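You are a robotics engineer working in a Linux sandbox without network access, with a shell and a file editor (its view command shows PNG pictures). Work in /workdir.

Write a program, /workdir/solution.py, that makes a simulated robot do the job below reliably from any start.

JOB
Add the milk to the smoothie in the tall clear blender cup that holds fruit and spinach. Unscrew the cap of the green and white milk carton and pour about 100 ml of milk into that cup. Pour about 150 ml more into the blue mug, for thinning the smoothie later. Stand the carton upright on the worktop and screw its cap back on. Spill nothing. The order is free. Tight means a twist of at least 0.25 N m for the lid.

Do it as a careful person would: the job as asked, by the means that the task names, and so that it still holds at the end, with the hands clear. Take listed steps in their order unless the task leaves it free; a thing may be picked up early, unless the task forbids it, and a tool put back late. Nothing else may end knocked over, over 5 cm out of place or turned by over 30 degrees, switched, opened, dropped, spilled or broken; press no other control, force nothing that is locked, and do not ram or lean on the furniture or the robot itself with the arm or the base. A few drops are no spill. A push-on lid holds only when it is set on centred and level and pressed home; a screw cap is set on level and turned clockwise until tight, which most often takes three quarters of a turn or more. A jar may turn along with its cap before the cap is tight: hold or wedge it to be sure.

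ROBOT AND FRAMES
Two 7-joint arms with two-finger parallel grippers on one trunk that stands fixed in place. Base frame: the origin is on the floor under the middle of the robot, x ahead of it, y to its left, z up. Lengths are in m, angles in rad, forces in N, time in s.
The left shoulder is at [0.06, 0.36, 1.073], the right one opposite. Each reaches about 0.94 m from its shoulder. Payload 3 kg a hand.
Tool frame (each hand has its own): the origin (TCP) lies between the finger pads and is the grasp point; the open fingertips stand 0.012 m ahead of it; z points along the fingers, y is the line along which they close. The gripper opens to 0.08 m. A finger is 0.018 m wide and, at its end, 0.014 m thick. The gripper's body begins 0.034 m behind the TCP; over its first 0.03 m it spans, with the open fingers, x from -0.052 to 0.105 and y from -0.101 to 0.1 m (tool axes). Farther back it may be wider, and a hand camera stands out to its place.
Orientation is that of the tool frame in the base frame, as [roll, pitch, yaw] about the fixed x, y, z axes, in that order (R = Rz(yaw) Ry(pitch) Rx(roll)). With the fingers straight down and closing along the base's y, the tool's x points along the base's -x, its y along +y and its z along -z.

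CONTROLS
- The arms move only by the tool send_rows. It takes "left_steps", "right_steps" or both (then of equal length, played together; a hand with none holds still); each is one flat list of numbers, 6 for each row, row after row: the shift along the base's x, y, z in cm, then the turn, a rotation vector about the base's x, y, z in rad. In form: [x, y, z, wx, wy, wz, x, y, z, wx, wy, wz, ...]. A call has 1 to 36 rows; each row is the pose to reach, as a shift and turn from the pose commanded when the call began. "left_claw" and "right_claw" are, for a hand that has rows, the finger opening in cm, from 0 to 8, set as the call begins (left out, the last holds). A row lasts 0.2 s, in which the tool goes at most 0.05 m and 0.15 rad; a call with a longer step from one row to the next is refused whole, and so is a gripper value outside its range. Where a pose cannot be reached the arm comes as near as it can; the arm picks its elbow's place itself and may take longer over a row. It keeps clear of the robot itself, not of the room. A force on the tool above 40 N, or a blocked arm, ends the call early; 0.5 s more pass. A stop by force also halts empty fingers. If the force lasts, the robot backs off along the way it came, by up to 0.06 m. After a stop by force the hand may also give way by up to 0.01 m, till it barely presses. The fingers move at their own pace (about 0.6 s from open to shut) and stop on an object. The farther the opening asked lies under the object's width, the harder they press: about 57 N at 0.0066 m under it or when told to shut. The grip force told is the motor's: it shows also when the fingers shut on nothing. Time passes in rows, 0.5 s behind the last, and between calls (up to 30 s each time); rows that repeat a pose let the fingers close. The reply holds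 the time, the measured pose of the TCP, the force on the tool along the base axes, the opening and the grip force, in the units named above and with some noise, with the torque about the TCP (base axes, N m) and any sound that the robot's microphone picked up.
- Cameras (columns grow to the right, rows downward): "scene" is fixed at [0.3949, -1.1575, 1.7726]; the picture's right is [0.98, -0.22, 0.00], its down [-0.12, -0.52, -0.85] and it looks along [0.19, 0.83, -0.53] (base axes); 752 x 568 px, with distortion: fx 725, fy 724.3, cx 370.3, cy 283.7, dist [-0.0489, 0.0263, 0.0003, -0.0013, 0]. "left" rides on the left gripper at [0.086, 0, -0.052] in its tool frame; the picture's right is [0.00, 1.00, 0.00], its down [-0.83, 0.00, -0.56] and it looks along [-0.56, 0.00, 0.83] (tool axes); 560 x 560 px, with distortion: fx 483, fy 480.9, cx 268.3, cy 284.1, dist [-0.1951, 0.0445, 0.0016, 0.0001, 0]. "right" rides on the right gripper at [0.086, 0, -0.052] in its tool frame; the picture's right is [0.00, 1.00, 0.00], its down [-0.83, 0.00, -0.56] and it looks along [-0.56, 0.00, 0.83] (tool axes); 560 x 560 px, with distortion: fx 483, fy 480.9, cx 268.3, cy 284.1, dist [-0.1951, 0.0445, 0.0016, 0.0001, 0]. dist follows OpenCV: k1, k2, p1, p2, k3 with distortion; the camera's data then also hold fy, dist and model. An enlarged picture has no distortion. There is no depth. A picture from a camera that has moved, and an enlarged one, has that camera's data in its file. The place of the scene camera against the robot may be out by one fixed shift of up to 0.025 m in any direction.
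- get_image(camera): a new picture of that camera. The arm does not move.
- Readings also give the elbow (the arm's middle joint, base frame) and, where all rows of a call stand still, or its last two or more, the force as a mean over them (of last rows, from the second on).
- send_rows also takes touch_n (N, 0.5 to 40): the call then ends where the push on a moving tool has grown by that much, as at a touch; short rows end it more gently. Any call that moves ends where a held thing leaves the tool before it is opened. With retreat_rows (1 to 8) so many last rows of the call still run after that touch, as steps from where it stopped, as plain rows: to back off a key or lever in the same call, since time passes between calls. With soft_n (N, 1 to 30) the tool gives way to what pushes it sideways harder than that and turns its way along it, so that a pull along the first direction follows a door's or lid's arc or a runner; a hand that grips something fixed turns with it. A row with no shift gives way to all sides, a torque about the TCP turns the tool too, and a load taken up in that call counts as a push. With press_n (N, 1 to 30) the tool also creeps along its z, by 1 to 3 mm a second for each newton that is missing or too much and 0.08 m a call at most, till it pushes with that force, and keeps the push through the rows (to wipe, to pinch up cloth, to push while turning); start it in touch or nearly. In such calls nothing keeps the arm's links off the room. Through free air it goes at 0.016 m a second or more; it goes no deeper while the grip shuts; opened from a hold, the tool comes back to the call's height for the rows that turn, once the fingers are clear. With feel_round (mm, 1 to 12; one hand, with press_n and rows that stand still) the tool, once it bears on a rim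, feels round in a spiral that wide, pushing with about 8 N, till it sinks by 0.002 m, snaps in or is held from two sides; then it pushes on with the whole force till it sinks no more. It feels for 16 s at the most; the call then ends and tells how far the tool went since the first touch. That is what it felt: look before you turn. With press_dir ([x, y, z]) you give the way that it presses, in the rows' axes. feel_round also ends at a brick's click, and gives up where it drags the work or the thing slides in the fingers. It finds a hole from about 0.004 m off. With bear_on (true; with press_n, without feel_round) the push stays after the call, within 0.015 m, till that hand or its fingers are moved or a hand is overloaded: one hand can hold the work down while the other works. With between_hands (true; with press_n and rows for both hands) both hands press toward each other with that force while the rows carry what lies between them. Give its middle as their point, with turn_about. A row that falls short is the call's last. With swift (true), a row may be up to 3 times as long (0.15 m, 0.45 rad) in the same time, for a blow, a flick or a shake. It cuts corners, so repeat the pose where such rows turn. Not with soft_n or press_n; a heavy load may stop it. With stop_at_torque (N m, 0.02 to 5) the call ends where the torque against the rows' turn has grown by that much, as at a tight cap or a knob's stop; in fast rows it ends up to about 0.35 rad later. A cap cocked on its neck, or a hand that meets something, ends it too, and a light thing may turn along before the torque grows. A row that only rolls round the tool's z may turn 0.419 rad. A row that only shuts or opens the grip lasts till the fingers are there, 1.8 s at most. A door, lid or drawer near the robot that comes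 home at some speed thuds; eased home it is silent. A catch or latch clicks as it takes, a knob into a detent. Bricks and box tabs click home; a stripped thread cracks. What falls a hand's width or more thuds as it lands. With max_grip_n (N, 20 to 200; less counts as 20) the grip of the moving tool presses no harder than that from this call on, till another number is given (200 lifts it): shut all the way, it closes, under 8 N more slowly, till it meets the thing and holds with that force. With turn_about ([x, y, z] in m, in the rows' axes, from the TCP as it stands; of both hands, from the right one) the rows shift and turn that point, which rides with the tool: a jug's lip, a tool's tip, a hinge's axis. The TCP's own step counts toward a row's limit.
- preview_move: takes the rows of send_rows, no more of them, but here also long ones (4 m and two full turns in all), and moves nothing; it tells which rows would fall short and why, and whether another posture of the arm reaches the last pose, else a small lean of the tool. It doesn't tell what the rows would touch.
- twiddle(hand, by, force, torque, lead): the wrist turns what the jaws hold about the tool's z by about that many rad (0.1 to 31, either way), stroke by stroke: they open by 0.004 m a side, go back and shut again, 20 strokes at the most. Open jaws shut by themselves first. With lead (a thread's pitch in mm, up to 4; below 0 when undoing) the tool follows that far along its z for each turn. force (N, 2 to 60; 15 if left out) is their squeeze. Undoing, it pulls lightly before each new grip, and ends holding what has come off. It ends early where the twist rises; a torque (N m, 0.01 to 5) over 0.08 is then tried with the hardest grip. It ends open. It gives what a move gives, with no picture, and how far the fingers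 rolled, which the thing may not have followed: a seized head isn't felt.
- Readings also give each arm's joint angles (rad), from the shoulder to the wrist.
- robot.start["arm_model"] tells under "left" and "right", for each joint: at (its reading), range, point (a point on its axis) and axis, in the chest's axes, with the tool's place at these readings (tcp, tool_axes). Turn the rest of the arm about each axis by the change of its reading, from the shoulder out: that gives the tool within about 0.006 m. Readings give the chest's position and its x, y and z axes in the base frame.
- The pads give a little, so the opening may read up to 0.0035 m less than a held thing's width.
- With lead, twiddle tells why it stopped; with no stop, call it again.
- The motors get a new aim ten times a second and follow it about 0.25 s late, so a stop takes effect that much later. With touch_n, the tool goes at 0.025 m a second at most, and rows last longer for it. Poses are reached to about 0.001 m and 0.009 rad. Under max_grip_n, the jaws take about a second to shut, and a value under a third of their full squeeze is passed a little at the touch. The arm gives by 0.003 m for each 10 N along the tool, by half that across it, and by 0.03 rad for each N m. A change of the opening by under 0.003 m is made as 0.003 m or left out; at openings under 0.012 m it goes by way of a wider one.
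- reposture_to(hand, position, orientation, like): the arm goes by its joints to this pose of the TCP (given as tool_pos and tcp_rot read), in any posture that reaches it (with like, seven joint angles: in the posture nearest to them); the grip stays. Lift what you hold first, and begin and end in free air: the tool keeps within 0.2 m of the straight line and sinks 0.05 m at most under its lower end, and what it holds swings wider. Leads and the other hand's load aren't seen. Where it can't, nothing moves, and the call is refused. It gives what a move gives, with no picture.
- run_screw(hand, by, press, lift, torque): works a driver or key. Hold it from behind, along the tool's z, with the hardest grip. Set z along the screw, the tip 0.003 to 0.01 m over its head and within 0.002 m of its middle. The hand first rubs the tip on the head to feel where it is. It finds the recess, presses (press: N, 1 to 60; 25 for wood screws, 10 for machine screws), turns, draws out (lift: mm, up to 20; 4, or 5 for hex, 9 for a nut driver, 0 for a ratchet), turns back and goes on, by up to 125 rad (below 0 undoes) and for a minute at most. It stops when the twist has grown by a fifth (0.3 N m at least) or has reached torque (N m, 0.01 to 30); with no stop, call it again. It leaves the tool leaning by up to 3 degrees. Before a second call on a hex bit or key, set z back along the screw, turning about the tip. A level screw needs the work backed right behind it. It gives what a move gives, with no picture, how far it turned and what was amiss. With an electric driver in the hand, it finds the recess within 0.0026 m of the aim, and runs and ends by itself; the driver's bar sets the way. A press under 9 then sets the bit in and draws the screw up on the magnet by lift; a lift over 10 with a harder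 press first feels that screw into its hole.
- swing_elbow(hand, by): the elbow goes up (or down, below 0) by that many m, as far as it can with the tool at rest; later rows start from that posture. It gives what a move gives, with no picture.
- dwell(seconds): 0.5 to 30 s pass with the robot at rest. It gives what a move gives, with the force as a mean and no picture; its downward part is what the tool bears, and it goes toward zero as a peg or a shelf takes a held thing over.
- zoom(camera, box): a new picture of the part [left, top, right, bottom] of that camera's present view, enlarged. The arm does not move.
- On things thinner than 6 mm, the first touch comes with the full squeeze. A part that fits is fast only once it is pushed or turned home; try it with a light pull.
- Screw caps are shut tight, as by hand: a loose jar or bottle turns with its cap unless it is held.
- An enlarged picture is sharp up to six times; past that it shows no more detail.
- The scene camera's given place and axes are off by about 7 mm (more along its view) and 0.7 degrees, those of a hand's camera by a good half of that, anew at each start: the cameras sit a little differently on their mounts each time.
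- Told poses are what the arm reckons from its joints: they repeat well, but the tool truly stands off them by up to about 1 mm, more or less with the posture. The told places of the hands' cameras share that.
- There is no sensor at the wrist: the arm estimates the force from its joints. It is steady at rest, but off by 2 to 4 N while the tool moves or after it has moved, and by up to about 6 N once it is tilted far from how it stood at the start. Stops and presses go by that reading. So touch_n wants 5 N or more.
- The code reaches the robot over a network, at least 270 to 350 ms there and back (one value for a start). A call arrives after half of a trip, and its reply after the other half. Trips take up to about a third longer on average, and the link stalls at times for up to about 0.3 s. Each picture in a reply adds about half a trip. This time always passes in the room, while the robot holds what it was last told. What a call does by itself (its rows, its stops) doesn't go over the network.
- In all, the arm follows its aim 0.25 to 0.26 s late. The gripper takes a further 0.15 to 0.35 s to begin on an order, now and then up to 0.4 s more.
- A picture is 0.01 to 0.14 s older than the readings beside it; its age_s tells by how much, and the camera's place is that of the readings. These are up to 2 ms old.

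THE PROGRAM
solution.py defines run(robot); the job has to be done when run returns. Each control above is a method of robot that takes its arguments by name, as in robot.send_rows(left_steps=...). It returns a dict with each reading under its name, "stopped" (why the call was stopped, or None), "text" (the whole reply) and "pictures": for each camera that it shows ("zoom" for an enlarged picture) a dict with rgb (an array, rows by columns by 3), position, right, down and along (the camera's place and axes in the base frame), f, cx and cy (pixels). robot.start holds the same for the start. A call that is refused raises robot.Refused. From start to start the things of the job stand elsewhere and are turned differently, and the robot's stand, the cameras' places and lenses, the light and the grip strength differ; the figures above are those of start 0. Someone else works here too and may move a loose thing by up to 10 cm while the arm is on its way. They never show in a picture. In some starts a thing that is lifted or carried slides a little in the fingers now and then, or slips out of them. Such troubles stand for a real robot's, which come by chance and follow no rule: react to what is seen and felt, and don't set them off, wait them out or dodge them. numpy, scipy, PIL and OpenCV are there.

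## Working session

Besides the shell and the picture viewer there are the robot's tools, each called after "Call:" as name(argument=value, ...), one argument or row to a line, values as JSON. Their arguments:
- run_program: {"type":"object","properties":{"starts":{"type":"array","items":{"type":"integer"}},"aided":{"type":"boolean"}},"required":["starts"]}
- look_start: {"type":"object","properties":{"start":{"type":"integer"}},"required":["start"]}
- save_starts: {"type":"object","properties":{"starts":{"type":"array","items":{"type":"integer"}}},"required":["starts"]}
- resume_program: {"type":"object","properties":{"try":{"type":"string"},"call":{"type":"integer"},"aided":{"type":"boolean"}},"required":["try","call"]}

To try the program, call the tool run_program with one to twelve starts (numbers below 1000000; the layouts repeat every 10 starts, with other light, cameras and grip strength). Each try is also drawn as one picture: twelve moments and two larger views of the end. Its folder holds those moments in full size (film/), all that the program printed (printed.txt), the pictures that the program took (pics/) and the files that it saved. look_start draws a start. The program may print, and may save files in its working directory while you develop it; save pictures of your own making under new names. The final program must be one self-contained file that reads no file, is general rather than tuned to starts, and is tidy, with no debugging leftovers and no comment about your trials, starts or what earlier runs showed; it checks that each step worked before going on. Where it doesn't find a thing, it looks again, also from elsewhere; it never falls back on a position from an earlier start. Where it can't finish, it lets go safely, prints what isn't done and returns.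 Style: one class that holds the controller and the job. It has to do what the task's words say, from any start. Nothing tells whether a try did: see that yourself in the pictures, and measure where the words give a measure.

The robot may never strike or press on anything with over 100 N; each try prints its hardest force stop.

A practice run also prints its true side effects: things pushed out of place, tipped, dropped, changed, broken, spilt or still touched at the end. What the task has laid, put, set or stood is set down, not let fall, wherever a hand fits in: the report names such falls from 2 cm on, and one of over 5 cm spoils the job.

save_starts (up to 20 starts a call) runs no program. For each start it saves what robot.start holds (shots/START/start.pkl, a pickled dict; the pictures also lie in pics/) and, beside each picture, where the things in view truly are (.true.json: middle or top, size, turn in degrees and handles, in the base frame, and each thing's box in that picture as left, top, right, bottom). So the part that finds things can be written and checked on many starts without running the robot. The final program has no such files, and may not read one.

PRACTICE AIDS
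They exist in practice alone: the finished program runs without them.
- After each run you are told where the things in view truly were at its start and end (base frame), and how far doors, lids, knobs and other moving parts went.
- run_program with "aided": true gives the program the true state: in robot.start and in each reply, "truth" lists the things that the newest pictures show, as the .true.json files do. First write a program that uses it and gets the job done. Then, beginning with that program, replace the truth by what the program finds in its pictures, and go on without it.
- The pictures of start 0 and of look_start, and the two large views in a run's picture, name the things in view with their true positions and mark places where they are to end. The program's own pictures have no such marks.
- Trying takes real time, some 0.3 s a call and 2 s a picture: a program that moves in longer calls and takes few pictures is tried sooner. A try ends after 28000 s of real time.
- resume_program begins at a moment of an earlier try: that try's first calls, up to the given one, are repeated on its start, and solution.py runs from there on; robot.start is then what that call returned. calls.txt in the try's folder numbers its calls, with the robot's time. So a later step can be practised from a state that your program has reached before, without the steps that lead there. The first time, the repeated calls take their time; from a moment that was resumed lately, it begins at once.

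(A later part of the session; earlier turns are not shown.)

View /workdir/runs/015_start114/film.png

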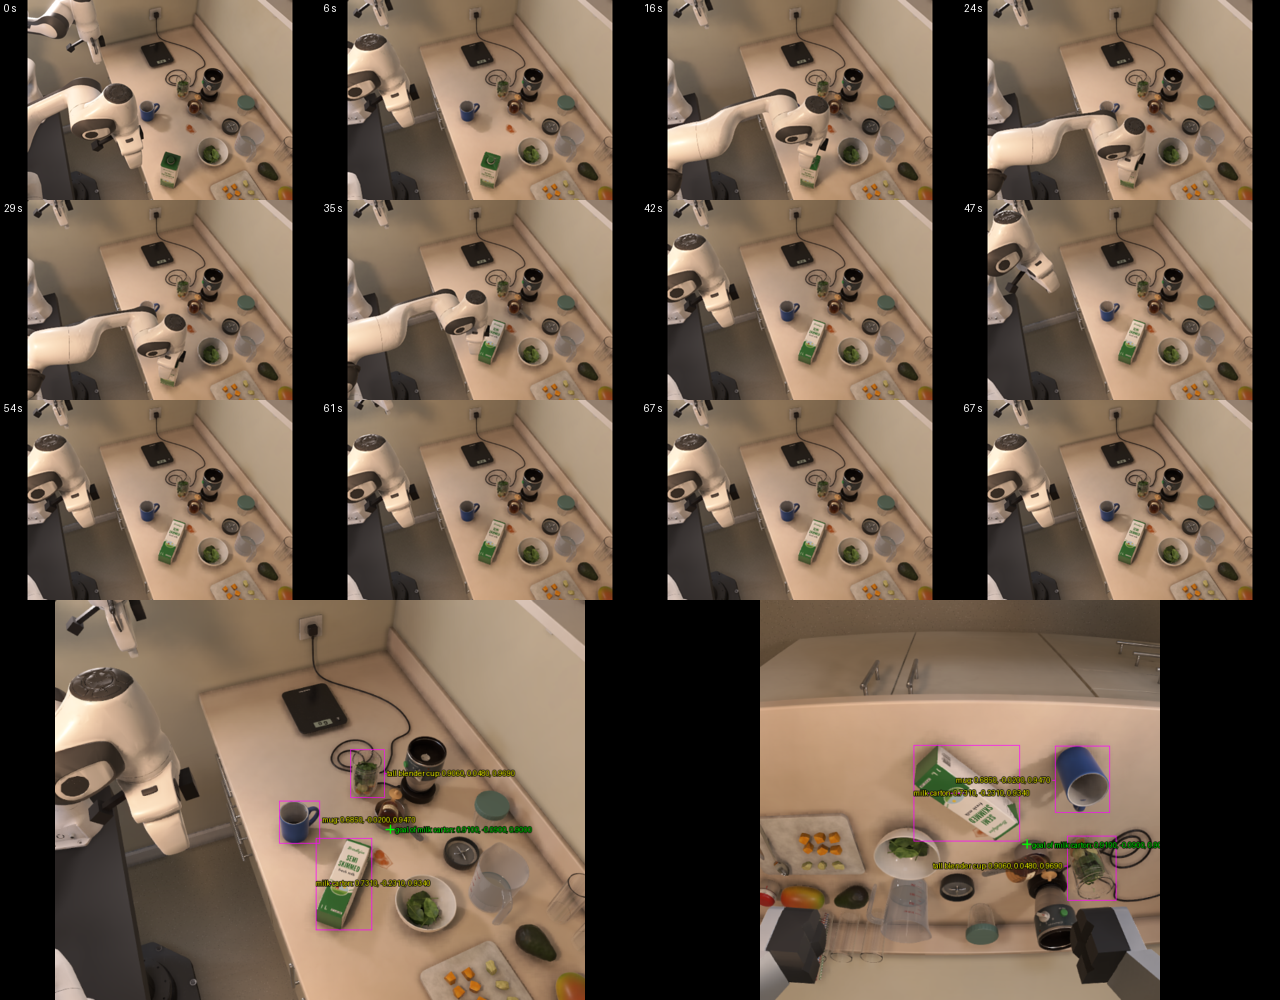

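View /workdir/runs/015_start110/film.png

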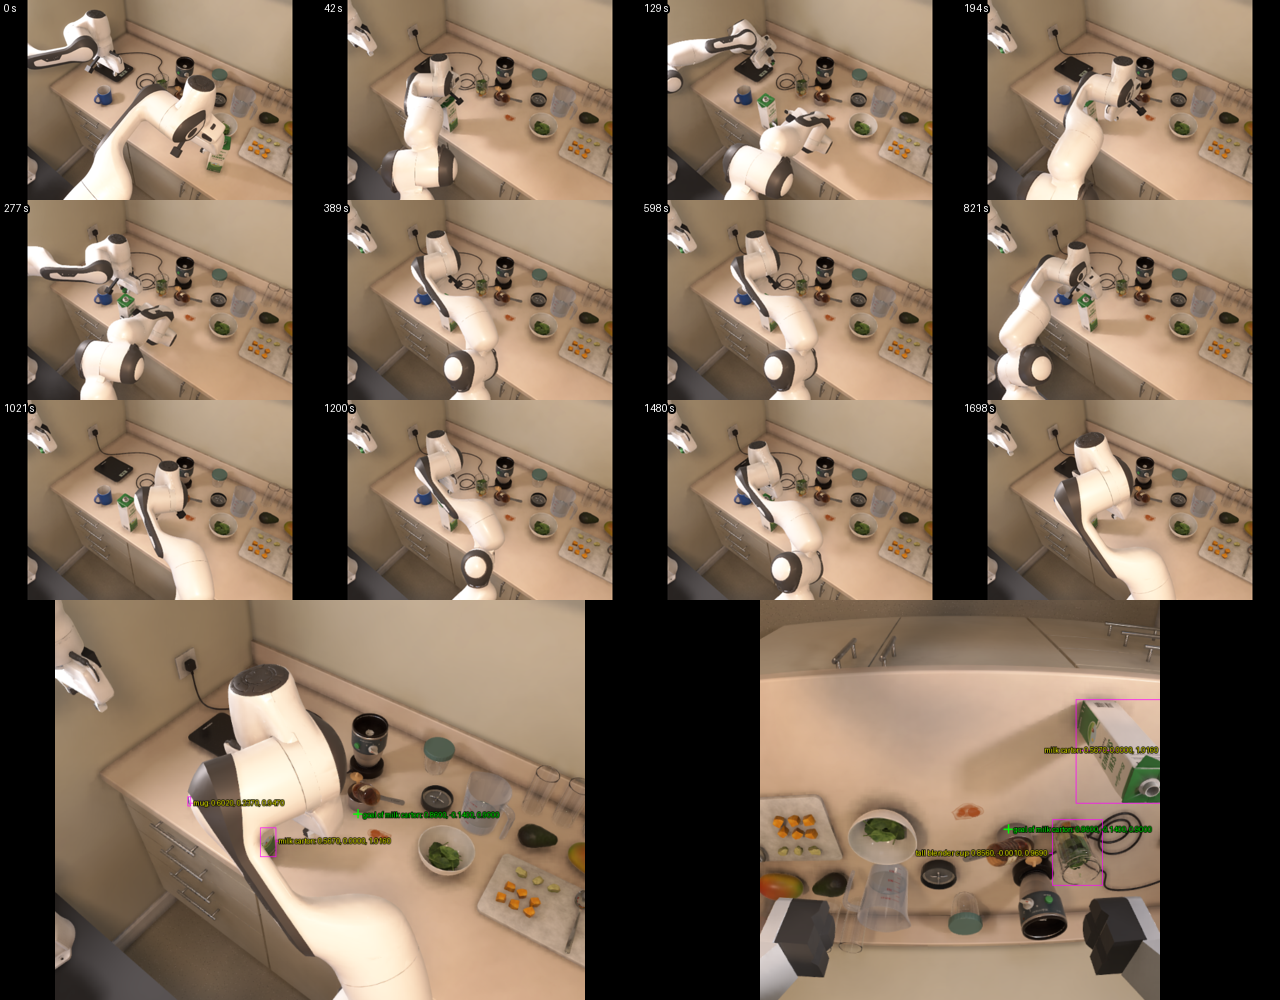

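```bash
cd /workdir; ls; ls dev; wc -l dev/job.py; cmp dev/job.py solution.py && echo same; sed -n 1,330p dev/job.py
```

```text
dev
mont.py
pics
runs
shots
solution.py
start0
__pycache__
base.py
cam.py
cup.pk
cupdata.py
e1.py
e2.py
e3.py
ed.py
ends.py
ev.py
fake.py
fit2.py
fitm.py
job.py
job_v1.py
job_v2.py
job_v3.py
job_v4.py
job_v5.py
kin.py
mugl.py
scales.py
sh2.py
show.py
simmeter.py
slides.py
stub_011.py
stub_013.py
stub_014.py
t1.py
t2.py
t3.py
t4.py
t46.py
t47.py
t48.py
t49.py
t5.py
t50.py
t51.py
t6.py
t60.py
t61.py
t62.py
t63.py
t64.py
t65.py
t66.py
t67.py
t68.py
t69.py
tips.py
v1.py
v10.py
v2.py
v3.py
v4.py
v5.py
v6.py
v7.py
v8.py
v9.py
vis.py
wrap.py
1369 dev/job.py
same
"""Pours milk from a screw-capped carton into a blender cup and a mug, then closes the carton again.

The right hand stands the carton where both hands reach it, holds it from the side and pours.
The left hand works the cap, and its camera watches the milk rise.
"""
import itertools
import warnings

import cv2
import numpy as np
from scipy.ndimage import gaussian_filter1d, uniform_filter1d
from scipy.optimize import least_squares
from scipy.spatial import cKDTree
from scipy.spatial.transform import Rotation, Slerp

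UP = np.array([0.0, 0.0, 1.0])
QUARTER = np.pi / 2

# The things of the job (m).
TABLE = 0.9
CARTON_HALF, CARTON_TOP = 0.0345, TABLE + 0.218
COLLAR_R, COLLAR_Z = 0.0167, TABLE + 0.22
NECK_R, NECK_TOP = 0.0105, TABLE + 0.233
CAP_R, CAP_HALF, CAP_FOOT = 0.0135, 0.0055, TABLE + 0.2233
MUG_R, MUG_GLAZE_R, MUG_INNER_R, MUG_RIM = 0.039, 0.0374, 0.035, TABLE + 0.095
CUP_R, CUP_RIM_R, CUP_RIM = 0.0475, 0.039, TABLE + 0.138
RIM = {"cup": CUP_RIM, "mug": MUG_RIM}
CUP_WALL = (0.003, 0.006, 0.012, 0.022, 0.04, 0.11), (0.024, 0.028, 0.0315, 0.034, 0.036, 0.038)  # heights, radii

# The milk (ml).
AMOUNTS = {"cup": 100, "mug": 150}
SCALES = {"cup": ((0.012, 0.035, 0.045), (15, 59, 80)),  # the levels that show well, and the milk at each
          "mug": ((0.012, 0.07), (15, 236))}
POUR_RATE = 13  # a second

# Pictures: scores from which a vessel counts as seen, or as worth a closer look, and the parts that are compared.
SEEN, GLIMPSED = 0.42, 0.13
PRINT_BOX, VESSEL_BOX = (0.29, 0.5, 0.71, 0.94), (0.21, 0.14, 0.86, 0.86)

# The robot (m): heights of the TCP in each grip, and the arm's build.
TOP_GRIP, SIDE_GRIP, CAP_GRIP = CARTON_TOP - 0.011, TABLE + 0.125, NECK_TOP + 0.0055
CARRY_HEIGHT, LONGEST_SLIDE, ASIDE_Y = 0.022, 0.09, -0.42
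CAP_TORQUE = 0.55  # N m
WRIST_BACK, WRIST_OUT, REACH = 0.207, 0.088, 0.695
HAND_BOXES = (((-0.034, 0.034), (-0.103, 0.103), (-0.1, -0.034)),
              ((-0.052, 0.108), (-0.03, 0.03), (-0.1, -0.034)),
              ((-0.01, 0.01), (-0.055, 0.055), (-0.034, 0.012)),
              ((-0.065, 0.065), (-0.065, 0.065), (-0.29, -0.1)))
LOOKOUTS = {"left": ((0.25, 0.0), (0.12, -0.5), (0.35, 0.45)), "right": ((-0.27, 0.0), (-0.15, 0.5), (-0.36, -0.45))}
VIEWS = {"cup": (0.09, 0.33, 0.3, 0.35),  # of a pour: height aimed at, elevation, distance, heading off the fingers'
         "mug": (0.06, 1.0, 0.38, 0.0)}
ROW_TIME, ARM_LAG, TICK = 0.2, 0.25, 0.05  # s


# ---------------------------------------------------------------------------------------------- geometry

def unit(angle):
    """Level unit vector(s) at a heading."""
    return np.stack([np.cos(angle), np.sin(angle), np.zeros_like(angle, dtype=float)], -1)


def at(xy, z):
    return np.array([xy[0], xy[1], z], float)


def turn(vector):
    return Rotation.from_rotvec(vector).as_matrix()


def turn_between(first, second):
    return Rotation.from_matrix(second @ first.T).as_rotvec()


def gap(first, second):
    """Level distance between two places."""
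    return float(np.hypot(first[0] - second[0], first[1] - second[1]))


def pose_gap(first, second):
    """Distance between two poses, a radian counting as 0.1 m."""
    return np.linalg.norm(first[0] - second[0]) + 0.1 * np.linalg.norm(turn_between(first[1], second[1]))


def nearest_face(yaw, heading):
    """The one of a square's four directions that lies nearest to a heading."""
    return heading + (yaw - heading + QUARTER / 2) % QUARTER - QUARTER / 2


def pointing_down(yaw):
    """Tool axes with the fingers down and the camera looking toward `yaw`."""
    return turn(UP * yaw) @ np.diag([-1.0, 1.0, -1.0])


def pointing_level(yaw, roll=0.0):
    """Tool axes with the fingers toward `yaw` and the camera below; a roll tips what is held to the right."""
    return np.c_[-UP, unit(yaw + QUARTER), unit(yaw)] @ turn(UP * roll)


def shifted(pose, shift):
    return pose[0] + shift, pose[1]


def backed(pose, distance):
    return shifted(pose, -distance * pose[1][:, 2])


def placed(pose, points):
    return pose[0] + points @ pose[1].T


def lattice(boxes, step=0.014):
    """Points that fill boxes, each given by its three ranges."""
    grids = [np.meshgrid(*(np.linspace(a, b, int((b - a) / step) + 2) for a, b in box)) for box in boxes]
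    return np.concatenate([np.stack(grid, -1).reshape(-1, 3) for grid in grids])


def plane(centre, half, step, z):
    """A square grid of points on a level plane, indexed [x, y]."""
    u = np.arange(-round(half / step), round(half / step) + 1) * step
    x, y = np.meshgrid(centre[0] + u, centre[1] + u, indexing="ij")
    return np.stack([x, y, np.full_like(x, z)], -1)


def lift_needed(points, obstacles, margin=0.01):
    """How far points must rise to clear the worktop and upright cylinders (xy, radius, top)."""
    floor = np.full(len(points), TABLE)
    for xy, radius, top in obstacles:
        over = np.linalg.norm(points[:, :2] - xy, axis=1) < radius + margin
        floor[over] = np.maximum(floor[over], top)
    return max(0.0, float(np.max(floor + margin - points[:, 2])))


def raised_clear(poses, points, obstacles, slope=0.8):
    """The path of a body, raised by gentle ramps where it would touch something."""
    places = np.array([p for p, _ in poses])
    bodies = [placed(pose, points) for pose in poses]
    needed = places[:, 2] + [max(lift_needed(body, obstacles), TABLE + 0.016 - body[:, 2].min()) for body in bodies]
    steps = [gap(a[0], b[0]) + 0.1 * np.linalg.norm(turn_between(a[1], b[1])) for a, b in zip(poses, poses[1:])]
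    way = np.r_[0, np.cumsum(steps)]
    heights = np.max(needed - slope * abs(way[:, None] - way), axis=1)
    return [(at(p, z), axes) for (p, axes), z in zip(poses, heights)]


def between(poses, marks, where):
    """Poses at the places `where` along a path whose own poses stand at the rising `marks`."""
    where = np.clip(where, marks[0], marks[-1])
    places = np.stack([np.interp(where, marks, [p[k] for p, _ in poses]) for k in range(3)], -1)
    return list(zip(places, Slerp(marks, Rotation.from_matrix([axes for _, axes in poses]))(where).as_matrix()))


# -------------------------------------------------------------------------------------------------- milk

def kept_volume(tilt):
    """The most milk (ml) that stays under the lip of the carton at a tilt."""
    width, height, bore = 0.0657, 0.216, 0.009
    below_lip = NECK_TOP - TABLE - (np.arange(40) + 0.5) / 40 * height
    depths = (width - bore) / 2 + below_lip / np.tan(np.asarray(tilt))[..., None]
    return 1e6 * width * height * np.clip(depths, 0, width).mean(-1)


def outflow(excess):
    """The usual flow (ml/s) over the lip when the carton holds so much more than it can keep."""
    return 15.6 * (np.maximum(excess, 0) / 84) ** 1.24


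def drained(milk, gains, tilts):
    """What is left of the milk after a course of tilts, one for each TICK; `gains` scale the usual flow."""
    for kept in kept_volume(tilts):
        milk = milk - TICK * gains * outflow(milk - kept)
    return milk


def tilt_course(start, pause, rows):
    """The tilt at each TICK of a call: it rests for `pause` (s), follows the rows, and rests till the reply."""
    times = pause + ROW_TIME * np.arange(len(rows) + 1)
    return np.interp(np.arange(TICK / 2, times[-1] + 0.5 - ARM_LAG, TICK), times, np.r_[start, rows])


# ------------------------------------------------------------------------------------------------ vision

def project(pic, points):
    """Pixels of base-frame points; points out of view land far outside the picture."""
    d = np.asarray(points, float) - pic["position"]
    depth = d @ pic["along"]
    safe = np.maximum(depth, 1e-4)
    x, y = d @ pic["right"] / safe, d @ pic["down"] / safe
    r2 = np.minimum(x * x + y * y, 4.0)
    k1, k2, p1, p2, k3 = pic.get("dist", np.zeros(5))
    gain = 1 + k1 * r2 + k2 * r2 ** 2 + k3 * r2 ** 3
    u = x * gain + 2 * p1 * x * y + p2 * (r2 + 2 * x * x)
    v = y * gain + p1 * (r2 + 2 * y * y) + 2 * p2 * x * y
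    uv = np.stack([pic["f"] * u + pic["cx"], pic.get("fy", pic["f"]) * v + pic["cy"]], -1)
    return np.where(((depth > 1e-3) & (r2 < 1.2))[..., None], uv, -1e3)


def sample(pic, layer, points, outside=np.nan):
    """Values of an image layer where the points show."""
    uv = project(pic, points).astype(np.float32)
    flat = uv.reshape(-1, 2)
    padded = np.resize(flat, (-(-len(flat) // 1024), 1024, 2))
    values = cv2.remap(layer, padded[..., 0], padded[..., 1], cv2.INTER_LINEAR, borderMode=cv2.BORDER_REPLICATE)
    values = values.ravel()[:len(flat)].reshape(uv.shape[:-1])
    seen = (uv >= 0).all(-1) & (uv[..., 0] <= layer.shape[1] - 1) & (uv[..., 1] <= layer.shape[0] - 1)
    return np.where(seen, values, outside).astype(np.float32)


def camera_axes(pic):
    return np.c_[pic["right"], pic["down"], pic["along"]]


def remounted(pic, error):
    """The picture with its camera shifted and turned on its mount by `error` (six numbers, tool axes)."""
    axes = turn(pic["tool"] @ error[3:]) @ camera_axes(pic)
    right, down, along = axes.T
    return dict(pic, position=pic["position"] + pic["tool"] @ error[:3], right=right, down=down, along=along)


def channels(pic, blur=0.7):
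    return cv2.split(cv2.GaussianBlur(pic["rgb"].astype(np.float32), (0, 0), blur))


def ramp(value, low, high):
    return np.clip((value - low) / (high - low), 0, 1).astype(np.float32)


def peak(profiles, offsets):
    """Sub-sample place and height of each row's maximum."""
    profiles = np.nan_to_num(profiles, nan=-9.0)
    rows = np.arange(len(profiles))
    i = np.argmax(profiles[:, 1:-1], 1) + 1
    a, b, c = profiles[rows, i - 1], profiles[rows, i], profiles[rows, i + 1]
    shift = np.clip(0.5 * (a - c) / np.minimum(a - 2 * b + c, -1e-9), -1, 1)
    return offsets[i] + shift * (offsets[1] - offsets[0]), b


def facing_wall(pic, centres, radius, heights, spread):
    """Points on the side of upright cylinders that faces the camera, indexed [centre, height, angle]."""
    toward = pic["position"] - centres
    heading = np.arctan2(toward[..., 1], toward[..., 0])
    spokes = unit(heading[..., None] + np.asarray(spread))[..., None, :, :]
    levels = np.asarray(heights)[:, None, None] * UP
    return centres[..., None, None, :] * [1, 1, 0] + spokes * np.reshape(radius, (-1, 1, 1)) + levels


def fit_circle(response, guess, z, radii, search, floor):
    """The level circle, of about one of the `radii`, with the strongest `response(centre, spokes, radii)`.

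    Returns its middle and the points on it where the response passes `floor`, or None."""
    spokes = unit(np.radians(np.arange(0, 360, 4.0)))
    shifts = plane(guess, search, 0.0007, z).reshape(-1, 1, 3)
    votes = [np.clip(np.nan_to_num(response(shifts, spokes, r)), 0, 3 * floor).sum(1) for r in radii]
    k, i = np.unravel_index(np.argmax(votes), np.shape(votes))
    middle, radius = shifts[i, 0], radii[k]
    for span in (0.002, 0.0015):
        offsets = np.linspace(-span - 0.0004, span + 0.0004, 33)
        where, strength = peak(response(middle, spokes[:, None], (radius + offsets)[:, None]), offsets)
        good = (strength > floor) & (abs(where) < span)
        if good.sum() < 20:
            return None
        points = middle + spokes[good] * (radius + where[good])[:, None]
        fit = least_squares(
            lambda v: np.r_[np.linalg.norm(points[:, :2] - v[:2], axis=1) - radius - v[2], v[2]],
            np.r_[middle[:2], 0], loss="cauchy", f_scale=0.0003, x_scale=0.001, gtol=1e-14)
        middle, radius = at(fit.x, z), radius + fit.x[2]
    return middle[:2], points[abs(fit.fun[:-1]) < 0.0006]


def find_edge(pic):
    """The x of the worktop's front edge: the farthest long step from dark to light, or None."""
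    xs = np.arange(0.38, 0.7, 0.002)
    x, y = np.meshgrid(xs, pic["position"][1] + np.linspace(-0.2, 0.2, 41))
    light = sample(pic, np.log(sum(channels(pic)) + 30), np.stack([x, y, np.full_like(x, TABLE)], -1))
    steps = np.median(np.nan_to_num(light[:, 4:] - light[:, :-4]), axis=0)
    return xs[2:-2][steps > 0.5 * steps.max()][-1] if steps.max() > 0.06 else None


def greenness(pic):
    r, g, b = channels(pic)
    return (g - np.maximum(r, b)) / (g + 12)


def square_top(pic, centre, half, step=0.002):
    """The best place (score, xy, yaw) for a green square of the carton's size at the height of its top."""
    grid = plane(centre, half, step, CARTON_TOP)
    green = sample(pic, ramp(greenness(pic), 0.08, 0.3), grid, 0.0)
    local = plane((0, 0), 0.07, step, 0)
    yaws = np.radians(np.arange(0, 90, 5))
    scores = []
    for yaw in yaws:
        reach = np.maximum(abs(local @ unit(yaw)), abs(local @ unit(yaw + QUARTER)))
        inside = (reach < CARTON_HALF) & (np.linalg.norm(local, axis=-1) > 0.018)
        around = (reach > CARTON_HALF + 0.002) & (reach < CARTON_HALF + 0.012)
        kernel = inside / inside.sum() - around / around.sum()
        scores.append(cv2.filter2D(green, -1, kernel.astype(np.float32), borderType=cv2.BORDER_CONSTANT))
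    k, i, j = np.unravel_index(np.argmax(scores), np.shape(scores))
    return float(scores[k][i, j]), grid[i, j, :2], yaws[k]


def paleness(pic):
    """A layer that is high on white and on the worktop, and low on green."""
    r, g, _ = channels(pic)
    return np.log((r + 8) / (g + 8))


def find_collar(pic, guess):
    """The white collar round the carton's neck: its middle and points on its edge, or None."""
    pale = paleness(pic)
    white = np.percentile(sample(pic, pale, plane(guess, 0.022, 0.001, COLLAR_Z), -1), 97) - 0.2

    def white_to_green(centre, spokes, radii):
        inner, within, without, outer = (sample(pic, pale, centre + spokes * (radii + extra))
                                         for extra in (-0.0013, -0.0005, 0.0005, 0.002))
        return (within - without) * (inner > np.maximum(white, outer + 0.2))

    return fit_circle(white_to_green, guess, COLLAR_Z, COLLAR_R * np.linspace(0.9, 1.1, 5), 0.012, 0.08)


def square_yaw(pic, xy, yaw):
    """Refines the carton's turn on the edges of its top that stand against the background."""
    pale = paleness(pic)
    along, offsets = np.linspace(-0.028, 0.028, 29), np.linspace(-0.005, 0.005, 41)
    middle = at(xy, CARTON_TOP)
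    toward = pic["position"] - middle
    for span in (0.1, 0.02):
        turns = np.linspace(-span, span, 21)
        score = np.zeros(len(turns))
        for n, extra in enumerate(turns):
            for k in range(4):
                out, side = unit(yaw + extra + k * QUARTER), unit(yaw + extra + (k + 1) * QUARTER)
                if toward @ out < CARTON_HALF + 0.01:
```

```bash
cd /workdir; sed -n 330,700p dev/job.py
```

```text
                if toward @ out < CARTON_HALF + 0.01:
                    points = middle + side * along[:, None, None] + out * (CARTON_HALF + offsets)[:, None]
                    profile = np.nan_to_num(sample(pic, pale, points)).mean(0)
                    score[n] += np.sum(np.maximum(profile[2:] - profile[:-2], 0) ** 2)
        yaw += peak(score[None], turns)[0][0]
    return yaw


def find_carton(pic, guess, half=0.16):
    """The carton's top in a close picture: (xy, yaw, points on the collar's edge), or None."""
    score, xy, yaw = square_top(pic, guess, half)
    collar = find_collar(pic, xy) if score > 0.35 else None
    if collar is None or len(collar[1]) < 20:
        return None
    return collar[0], square_yaw(pic, collar[0], yaw), collar[1]


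def fit_mount(views):
    """The camera's error on its mount and the collar's middle that make several views agree, and their misfit.

    Each view is a picture and the points on the collar's edge that were found in it."""
    rays = [(points - pic["position"]) @ camera_axes(pic) for pic, points in views]

    def misfits(v):
        parts = [v[:3] / 0.003, v[3:6] / 0.004]
        for (pic, _), local in zip(views, rays):
            camera = remounted(pic, v[:6])
            d = local @ camera_axes(camera).T
            points = camera["position"] + d * (COLLAR_Z - camera["position"][2]) / d[:, 2:]
            parts.append((np.linalg.norm(points[:, :2] - v[6:], axis=1) - COLLAR_R) / 0.0008)
        return np.concatenate(parts)

    fit = least_squares(misfits, np.r_[np.zeros(6), views[-1][1].mean(0)[:2]], x_scale=0.001)
    return fit.x[:6], fit.x[6:], 0.0008 * np.sqrt(np.mean(fit.fun[6:] ** 2))


def shows_flap(pic, xy, yaw):
    """Whether the face of the carton that is seen along `yaw` has a green flap; the other faces carry the label."""
    row = at(xy, CARTON_TOP) - CARTON_HALF * unit(yaw) + np.linspace(-0.006, 0.006, 7)[:, None] * unit(yaw + QUARTER)
    flap, below = (np.median(sample(pic, greenness(pic), row - depths[:, None, None] * UP, 0))
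                   for depths in (np.linspace(0.012, 0.018, 4), np.linspace(0.035, 0.06, 12)))
    return flap - below > 0.14


def same_view(before, after, box):
    """Whether the colours within a box (shares of the picture) show about where they did in an earlier picture."""
    left, top, right, bottom = np.rint(140 * np.array(box)).astype(int)
    first, second = (cv2.resize(paleness(pic), (140, 140), interpolation=cv2.INTER_AREA) for pic in (before, after))
    patch, around = first[top:bottom, left:right], second[top - 8:bottom + 8, left - 8:right + 8]
    return patch.std() < 0.03 or cv2.matchTemplate(around, patch, cv2.TM_CCOEFF_NORMED).max() > 0.6


def cap_misfit(pic, guess):
    """How far the cap's lower edge shows from where it is on a closed carton; infinity if it is not found."""
    pale, collar = paleness(pic), find_collar(pic, guess)
    xy = guess if collar is None else collar[0]

    def green_to_white(centre, spokes, radii):
        within, without = (sample(pic, pale, centre + spokes * (radii + extra)) for extra in (-0.0007, 0.0007))
        return without - within

    foot = fit_circle(green_to_white, xy, CAP_FOOT, [CAP_R], 0.009, 0.1)
    return np.inf if foot is None else gap(foot[0], xy)


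def fit_cap(pic, pose, lying=False):
    """How the cap's outline lies off a pose: its shift and, unless it is lying flat, its turn about y; or None."""
    around = unit(np.radians(np.arange(0, 360, 3.0)))
    rings = (CAP_R, CAP_HALF), (CAP_R, 0.0013 - CAP_HALF), (CAP_R - 0.0015, -CAP_HALF)
    body = np.concatenate([around * radius + z * UP for radius, z in rings])
    green, free = greenness(pic), np.array([1, 1, not lying, not lying])
    level = 0 if lying else np.percentile(sample(pic, green, placed(pose, 0.5 * body), 0), 60)
    size = int(0.0014 * pic["f"] / np.linalg.norm(pose[0] - pic["position"]))
    cleaning = cv2.MORPH_CLOSE if lying else cv2.MORPH_OPEN
    mask = cv2.morphologyEx(np.uint8(green > max(0.5 * level, 0.08)), cleaning, np.ones((size, size), np.uint8))
    _, labels, stats, _ = cv2.connectedComponentsWithStats(mask)
    if len(stats) < 2:
        return None
    normals = around[::3, :2].T
    pixels = cv2.convexHull(cv2.findNonZero(np.uint8(labels == 1 + np.argmax(stats[1:, cv2.CC_STAT_AREA]))))
    extent = (pixels[:, 0] @ normals).max(0)

    def misfits(v):
        off = v * free
        points = placed(pose, placed((off[:3], turn([0, off[3], 0])), body))
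        return ((project(pic, points) @ normals).max(0) - extent) / pic["f"]

    fit = least_squares(misfits, np.zeros(4), loss="soft_l1", f_scale=0.002, x_scale=[0.001] * 3 + [0.05], gtol=1e-14)
    return fit.x * free if np.median(abs(fit.fun)) < (0.012 if lying else 0.003) else None


def spot_cap(pic, centre, half):
    """The rough place of a lone green patch of the cap's size on the worktop, or None."""
    grid = plane(centre, half, 0.002, TABLE + CAP_HALF)
    green = sample(pic, ramp(greenness(pic), 0.1, 0.3), grid, 0.0)
    reach = np.linalg.norm(plane((0, 0), 0.034, 0.002, 0), axis=-1)
    inside, around = reach < CAP_R, (reach > 0.021) & (reach < 0.033)
    kernel = inside / inside.sum() - 3 * around / around.sum()
    scores = cv2.filter2D(green, -1, kernel.astype(np.float32), borderType=cv2.BORDER_CONSTANT)
    return grid.reshape(-1, 3)[np.argmax(scores), :2] if scores.max() > 0.7 else None


def find_lying_cap(pic, guess):
    """The middle of the cap on the worktop and whether its ridged hollow faces up, not its smooth top; or None."""
    pose = at(guess, TABLE + CAP_HALF), pointing_down(0)
    off = fit_cap(pic, pose, lying=True)
    if off is None:
        return None
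    top = placed(pose, off[:3]) + CAP_HALF * UP
    rings = top + unit(np.radians(np.arange(0, 360, 6.0))) * np.linspace(0.003, 0.009, 13)[:, None, None]
    light = np.log(sample(pic, channels(pic, 1.5)[1], rings, 0) + 5)
    return top[:2], np.median(abs(np.diff(light, axis=0)).sum(0)) > 0.33


def mug_blue(pic):
    r, g, b = channels(pic)
    return ramp((b - np.maximum(0.93 * r, 0.95 * g)) / (b + 12), 0.04, 0.2)


def mug_scores(pic, grid):
    """How well a blue wall under a pale opening fits at each place."""
    blue = mug_blue(pic)
    wall = facing_wall(pic, grid, MUG_R, np.linspace(TABLE + 0.02, MUG_RIM - 0.006, 4), np.linspace(-1.0, 1.0, 5))
    opening = (grid * [1, 1, 0] + MUG_RIM * UP)[:, None] + unit(np.linspace(0, 2 * np.pi, 12, endpoint=False)) * 0.033
    return sample(pic, blue, wall, 0).mean((-1, -2)) - 1.5 * sample(pic, blue, opening, 0.3).mean(-1)


def share(pic, layer, grid, radius, heights, spread):
    """The mean of a layer over the facing side of an upright cylinder at each place."""
    return sample(pic, layer, facing_wall(pic, grid, radius, np.add(TABLE, heights), spread), 0).mean((-1, -2))


def cup_scores(pic, grid):
    """How well dark leaves over orange fruit, in a narrow column seen from above, fit at each place."""
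    r, g, b = channels(pic)
    leaf = ramp((g - 0.5 * r - 0.5 * b) / (g + 12), 0.06, 0.2) * ramp((g - r) / (g + 12), -0.12, 0.0)
    fruit = ramp((r - b) / (r + 12), 0.4, 0.55)
    low = grid, 0.022, [0.012, 0.022], np.linspace(-1.2, 1.2, 5)
    leaves = share(pic, leaf, grid, 0.026, [0.068, 0.08, 0.092], np.linspace(-1.1, 1.1, 5))
    crown = share(pic, leaf, grid, 0.02, [0.1], np.linspace(0, 2 * np.pi, 8, endpoint=False))
    beside = share(pic, leaf, grid, 0.043, [0.06, 0.075, 0.09], [-1.6, 1.6])
    return np.maximum(0.5 * (leaves + crown - share(pic, leaf, *low)) - beside, 0) * (0.5 + share(pic, fruit, *low))


def cup_side_scores(pic, grid):
    """How well a column of leaves over fruit that ends at the cup's floor, seen from the side, fits at each place."""
    r, g, b = channels(pic)
    leaf = ramp((g - r) / (g + 12), -0.14, -0.02) * ramp((g - b) / (g + 12), 0.05, 0.15)
    fruit = ramp((r - b) / (r + 12), 0.4, 0.55)
    return 0.5 * (share(pic, leaf, grid, 0.033, [0.068, 0.078, 0.088], np.linspace(-1.4, 1.4, 9))
                  - share(pic, leaf, grid, 0.042, [0.06, 0.075, 0.09], [-1.6, 1.6])
                  + share(pic, fruit, grid, 0.022, [0.011, 0.015, 0.019], np.linspace(-1.2, 1.2, 9))
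                  - share(pic, fruit, grid, 0.03, [0.001, 0.005, 0.008], np.linspace(-0.8, 0.8, 9)))


def spot_vessel(pic, name, centre, half, step):
    """The best place (score, xy) for the "cup" or the "mug" in a picture."""
    grid = plane(centre, half, step, TABLE).reshape(-1, 3)
    from_side = pic["along"][2] > -0.5
    scores = (mug_scores if name == "mug" else cup_side_scores if from_side else cup_scores)(pic, grid)
    return scores.max(), grid[np.argmax(scores), :2]


def find_rim(pic, name, guess):
    """The middle of a vessel's rim in an enlarged picture from above, or None."""
    r, g, b = channels(pic, 1.0)
    warm, light = np.log((r + 8) / (b + 8)), np.log(r + g + b + 30)

    def white_to_blue(centre, spokes, radii):
        inner, outer = (sample(pic, warm, centre + spokes * (radii + extra)) for extra in (-0.0007, 0.0007))
        return inner - outer

    def dark_line(centre, spokes, radii):
        inner, line, outer = (sample(pic, light, centre + spokes * (radii + extra)) for extra in (-0.002, 0, 0.002))
        return np.minimum(inner, outer) - line

    if name == "mug":
        rim = fit_circle(white_to_blue, guess, MUG_RIM, [MUG_GLAZE_R], 0.016, 0.1)
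    else:
        rim = fit_circle(dark_line, guess, CUP_RIM, [CUP_RIM_R], 0.016, 0.06)
    return rim[0] if rim is not None and len(rim[1]) >= 30 else None


def handle_heading(pic, xy):
    """The side of the mug on which its handle stands out."""
    headings = np.radians(np.arange(0, 360, 5.0))
    loop = np.array([[0.047, 0.081], [0.058, 0.08], [0.068, 0.071], [0.072, 0.057], [0.068, 0.042], [0.056, 0.028]])
    points = at(xy, TABLE) + unit(headings)[:, None] * loop[:, :1] + loop[:, 1:] * UP
    circle = at(xy, 0) + unit(headings) * (MUG_R + 0.002)
    body = cv2.convexHull(np.float32(project(pic, np.r_[circle + TABLE * UP, circle + MUG_RIM * UP])))
    clear = np.array([[cv2.pointPolygonTest(body, (float(u), float(v)), False) < 0 for u, v in row]
                      for row in project(pic, points)])
    score = ((sample(pic, mug_blue(pic), points, 0.4) - 0.4) * clear).sum(1)
    return headings[np.argmax(gaussian_filter1d(score, 1.5, mode="wrap"))]


def cup_level(pic, xy):
    """The milk's height in the cup: how far up the near wall has one hue, with no fruit or leaf showing."""
    heights = np.arange(0.004, 0.09, 0.0005)
    wall = facing_wall(pic, at(xy, 0), np.interp(heights, *CUP_WALL), TABLE + heights, np.linspace(-0.89, 0.67, 57))
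    r, g = (sample(pic, layer, wall, 0) + 5 for layer in channels(pic)[:2])
    hue = cv2.GaussianBlur(np.log(r / g), (0, 0), 1.0)
    coloured = np.percentile(abs(hue - np.percentile(hue[2:14], 30)), 88, axis=1)
    return heights[np.argmin(np.cumsum(np.clip(coloured - 0.07, -0.03, 0.03)))]


def mug_level(pic, xy):
    """The milk's height in the mug, from the step in brightness on the far wall; None if that is unclear."""
    heights = np.arange(0.002, 0.08, 0.0004)
    wall = facing_wall(pic, at(xy, 0), MUG_INNER_R, TABLE + heights, np.pi + np.linspace(-0.7, 0.7, 57))
    rays = pic["position"] - wall
    at_rim = wall + rays * (MUG_RIM - wall[..., 2:]) / rays[..., 2:]
    light = sample(pic, np.log(channels(pic, 1.0)[2] + 10), wall)
    light[np.linalg.norm(at_rim[..., :2] - xy, axis=-1) > MUG_INNER_R - 0.002] = np.nan
    steps = np.clip(np.nan_to_num(light[:-6] - light[6:]), -0.1, 0.15).mean(1)
    steps = np.pad(steps - uniform_filter1d(steps, 31), 3)
    level = heights[np.argmax(steps)]
    return level if steps.max() > 0.05 or level < 0.009 else None


# ---------------------------------------------------------------------------------------------- the job

class MilkJob:
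    """The controller of both arms, and the job's steps. A step that cannot be done raises RuntimeError."""

    def __init__(self, robot):
        self.robot = robot
        self.readings = dict(robot.start)
        self.hand_points = lattice(HAND_BOXES)
        self.shoulder, self.camera, self.mount_error = {}, {}, {}
        for hand in ("left", "right"):
            self.shoulder[hand] = np.add(robot.start["chest position"], robot.start["arm_model"][hand]["point"][1])
            (p, axes), pic = self.pose(hand), robot.start["pictures"][hand]
            self.camera[hand] = (pic["position"] - p) @ axes, axes.T @ camera_axes(pic)
            self.mount_error[hand] = np.zeros(6)
        self.place = {}
        self.edge = self.handle = self.carton_yaw = None
        self.spot = self.spot_yaw = None
        self.grip_pose = self.grip_view = self.load = self.lip = None
        self.has_cap = self.cap_rest = None
        self.neck_error = np.zeros(2)
        self.closed = True
        self.served = dict.fromkeys(AMOUNTS, 0.0)
        self.milk = self.gains = self.poured = self.weights = None

    # ------------------------------------------------------------------------------------------ motion

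    def call(self, control, **arguments):
        reply = getattr(self.robot, control)(**arguments)
        self.readings.update(reply)
        return reply

    def pose(self, hand):
        axes = Rotation.from_euler("xyz", self.readings[hand + "_tcp_rot"]).as_matrix()
        return np.array(self.readings[hand + "_tool_pos"]), axes

    def send(self, hand, poses, **options):
        """Plays poses as the rows of one call; tells whether they ran to their end."""
        start, axes = self.pose(hand)
        rows = np.ravel([np.r_[100 * (p - start), turn_between(axes, r)] for p, r in poses])
        stop = self.call("send_rows", **{hand + "_steps": rows.tolist()}, **options)["stopped"]
        if stop and "left the tool" in stop and self.has_cap == hand:
            self.has_cap = None
            reached = np.argmin([pose_gap(self.pose(hand), pose) for pose in poses])
            return self.send(hand, poses[reached:], **options)
        return not stop

    def glide(self, hand, *waypoints, step=0.035, swing=0.11, **options):
        """Goes through waypoints, easing in and out, at about `step` (m) or `swing` (rad) a row."""
        poses = [self.pose(hand), *waypoints]
        lengths = [max(np.linalg.norm(b[0] - a[0]) / step, np.linalg.norm(turn_between(a[1], b[1])) / swing, 1e-3)
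                   for a, b in zip(poses, poses[1:])]
        marks = np.r_[0, np.cumsum(lengths)]
        calls = int(marks[-1] / 28) + 1
        rows = int(np.ceil(1.25 * marks[-1] / calls))
        u = np.arange(1, rows + 1) / rows
        eased = 0.5 * u + 0.5 * u * u * (3 - 2 * u)
        return all(self.send(hand, between(poses, marks, (k + eased) * marks[-1] / calls), **options)
                   for k in range(calls))

    def travel(self, hand, *waypoints, **options):
        """Glides through free air and makes sure that the hand has arrived."""
        goal = waypoints[-1]
        for route in (waypoints, [goal]):
            if not self.glide(hand, *route, **options):
                raise RuntimeError(f"the {hand} hand was stopped on its way: {self.readings['stopped']}")
            miss = pose_gap(self.pose(hand), goal)
            if miss < 0.004:
                return
        if miss > 0.012:
            raise RuntimeError(f"the {hand} hand does not reach its goal")

    def set_claw(self, hand, opening):
        self.send(hand, [self.pose(hand)], **{hand + "_claw": 100 * opening})

    def holds(self, hand, width, tolerance):
        """Whether the fingers press on something of about this width."""
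        return abs(self.readings[hand + "_width"] - width) < tolerance and self.readings[hand + "_grip_force"] > 8

    def stretch(self, hand, pose):
        """The distance from the shoulder to the wrist that a pose asks for."""
        along = pose[1][:, 2]
        d = pose[0] - WRIST_BACK * along - self.shoulder[hand]
        return float(np.hypot(d @ along, np.linalg.norm(np.cross(d, along)) - WRIST_OUT))

    def heading(self, hand, xy):
        return float(np.arctan2(xy[1] - self.shoulder[hand][1], xy[0] - self.shoulder[hand][0]))

    def over(self, hand, point, standoff, yaw, lean_toward=None):
        """A pose that points down at a point, leaning outward no more than the arm's reach asks."""
        toward = self.heading(hand, point) if lean_toward is None else lean_toward
        for lean in np.radians(np.arange(0, 39, 3)):
            pose = backed((point, turn(unit(toward - QUARTER) * lean) @ pointing_down(yaw)), standoff)
            if self.stretch(hand, pose) <= REACH:
                break
        return pose

    def looking_at(self, hand, point, azimuth, elevation, distance):
        """The pose from which a hand's camera looks at a point, with the fingers above its line of sight."""
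        along = -np.cos(elevation) * unit(azimuth) - np.sin(elevation) * UP
        right = unit(azimuth - QUARTER)
        offset, mount = self.camera[hand]
        axes = Rotation.from_matrix(np.c_[right, np.cross(along, right), along] @ mount.T).as_matrix()
        return point - distance * along - axes @ offset, axes

    # ----------------------------------------------------------------------------------------- looking

    def picture(self, hand, corrected=True):
        pic = dict(self.call("get_image", camera=hand)["pictures"][hand], tool=self.pose(hand)[1])
        return remounted(pic, self.mount_error[hand]) if corrected else pic

    def enlargement(self, hand, pic, point, half):
        """A new, enlarged picture of what lies within `half` (m) of a point in the present view `pic`."""
        size = half * pic["f"] / np.linalg.norm(point - pic["position"])
        middle = np.clip(project(pic, point), size, np.array(pic["rgb"].shape[1::-1]) - 1 - size)
        box = [int(v) for v in np.r_[middle - size, middle + size]]
        zoom = self.call("zoom", camera=hand, box=box)["pictures"]["zoom"]
        return remounted(dict(zoom, tool=self.pose(hand)[1]), self.mount_error[hand])

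    def go_to_lookout(self, hand, number=0):
        y, yaw = LOOKOUTS[hand][number]
        p, axes = self.pose(hand)
        lookout = np.array([0.39, y, TABLE + 0.53]), turn(unit(yaw - QUARTER) * 0.1) @ pointing_down(yaw)
        self.travel(hand, (at(p, max(p[2], NECK_TOP + 0.05)), axes), lookout, step=0.039, swing=0.118)

    def scan(self, hand, names):
        """Notes the places of those of the things that a hand's camera sees from a lookout; returns the others."""
        pic, missing = self.picture(hand), []
        if self.has_cap == hand:  # the rows that show the held cap are left out
            pic["rgb"] = pic["rgb"][:int(0.72 * len(pic["rgb"]))]
        centre = (0.72, pic["position"][1] + 0.5 * pic["along"][1])
        self.edge = self.edge or find_edge(pic)
        for name in names:
            if name == "carton":
                score, xy, yaw = square_top(pic, centre, 0.36)
                xy, self.carton_yaw = (xy, yaw) if score > 0.35 else (None, self.carton_yaw)
            elif name == "cap":
                xy = spot_cap(pic, centre, 0.36)
            else:
                score, xy = spot_vessel(pic, name, centre, 0.39, 0.006)
                xy = xy if score > SEEN else None
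            if xy is None:
                missing.append(name)
                continue
            self.place[name] = xy
            if name == "mug":
                self.handle = handle_heading(pic, xy)
        return missing

    def search(self, names, hands):
        """Looks for things from one lookout after another."""
```

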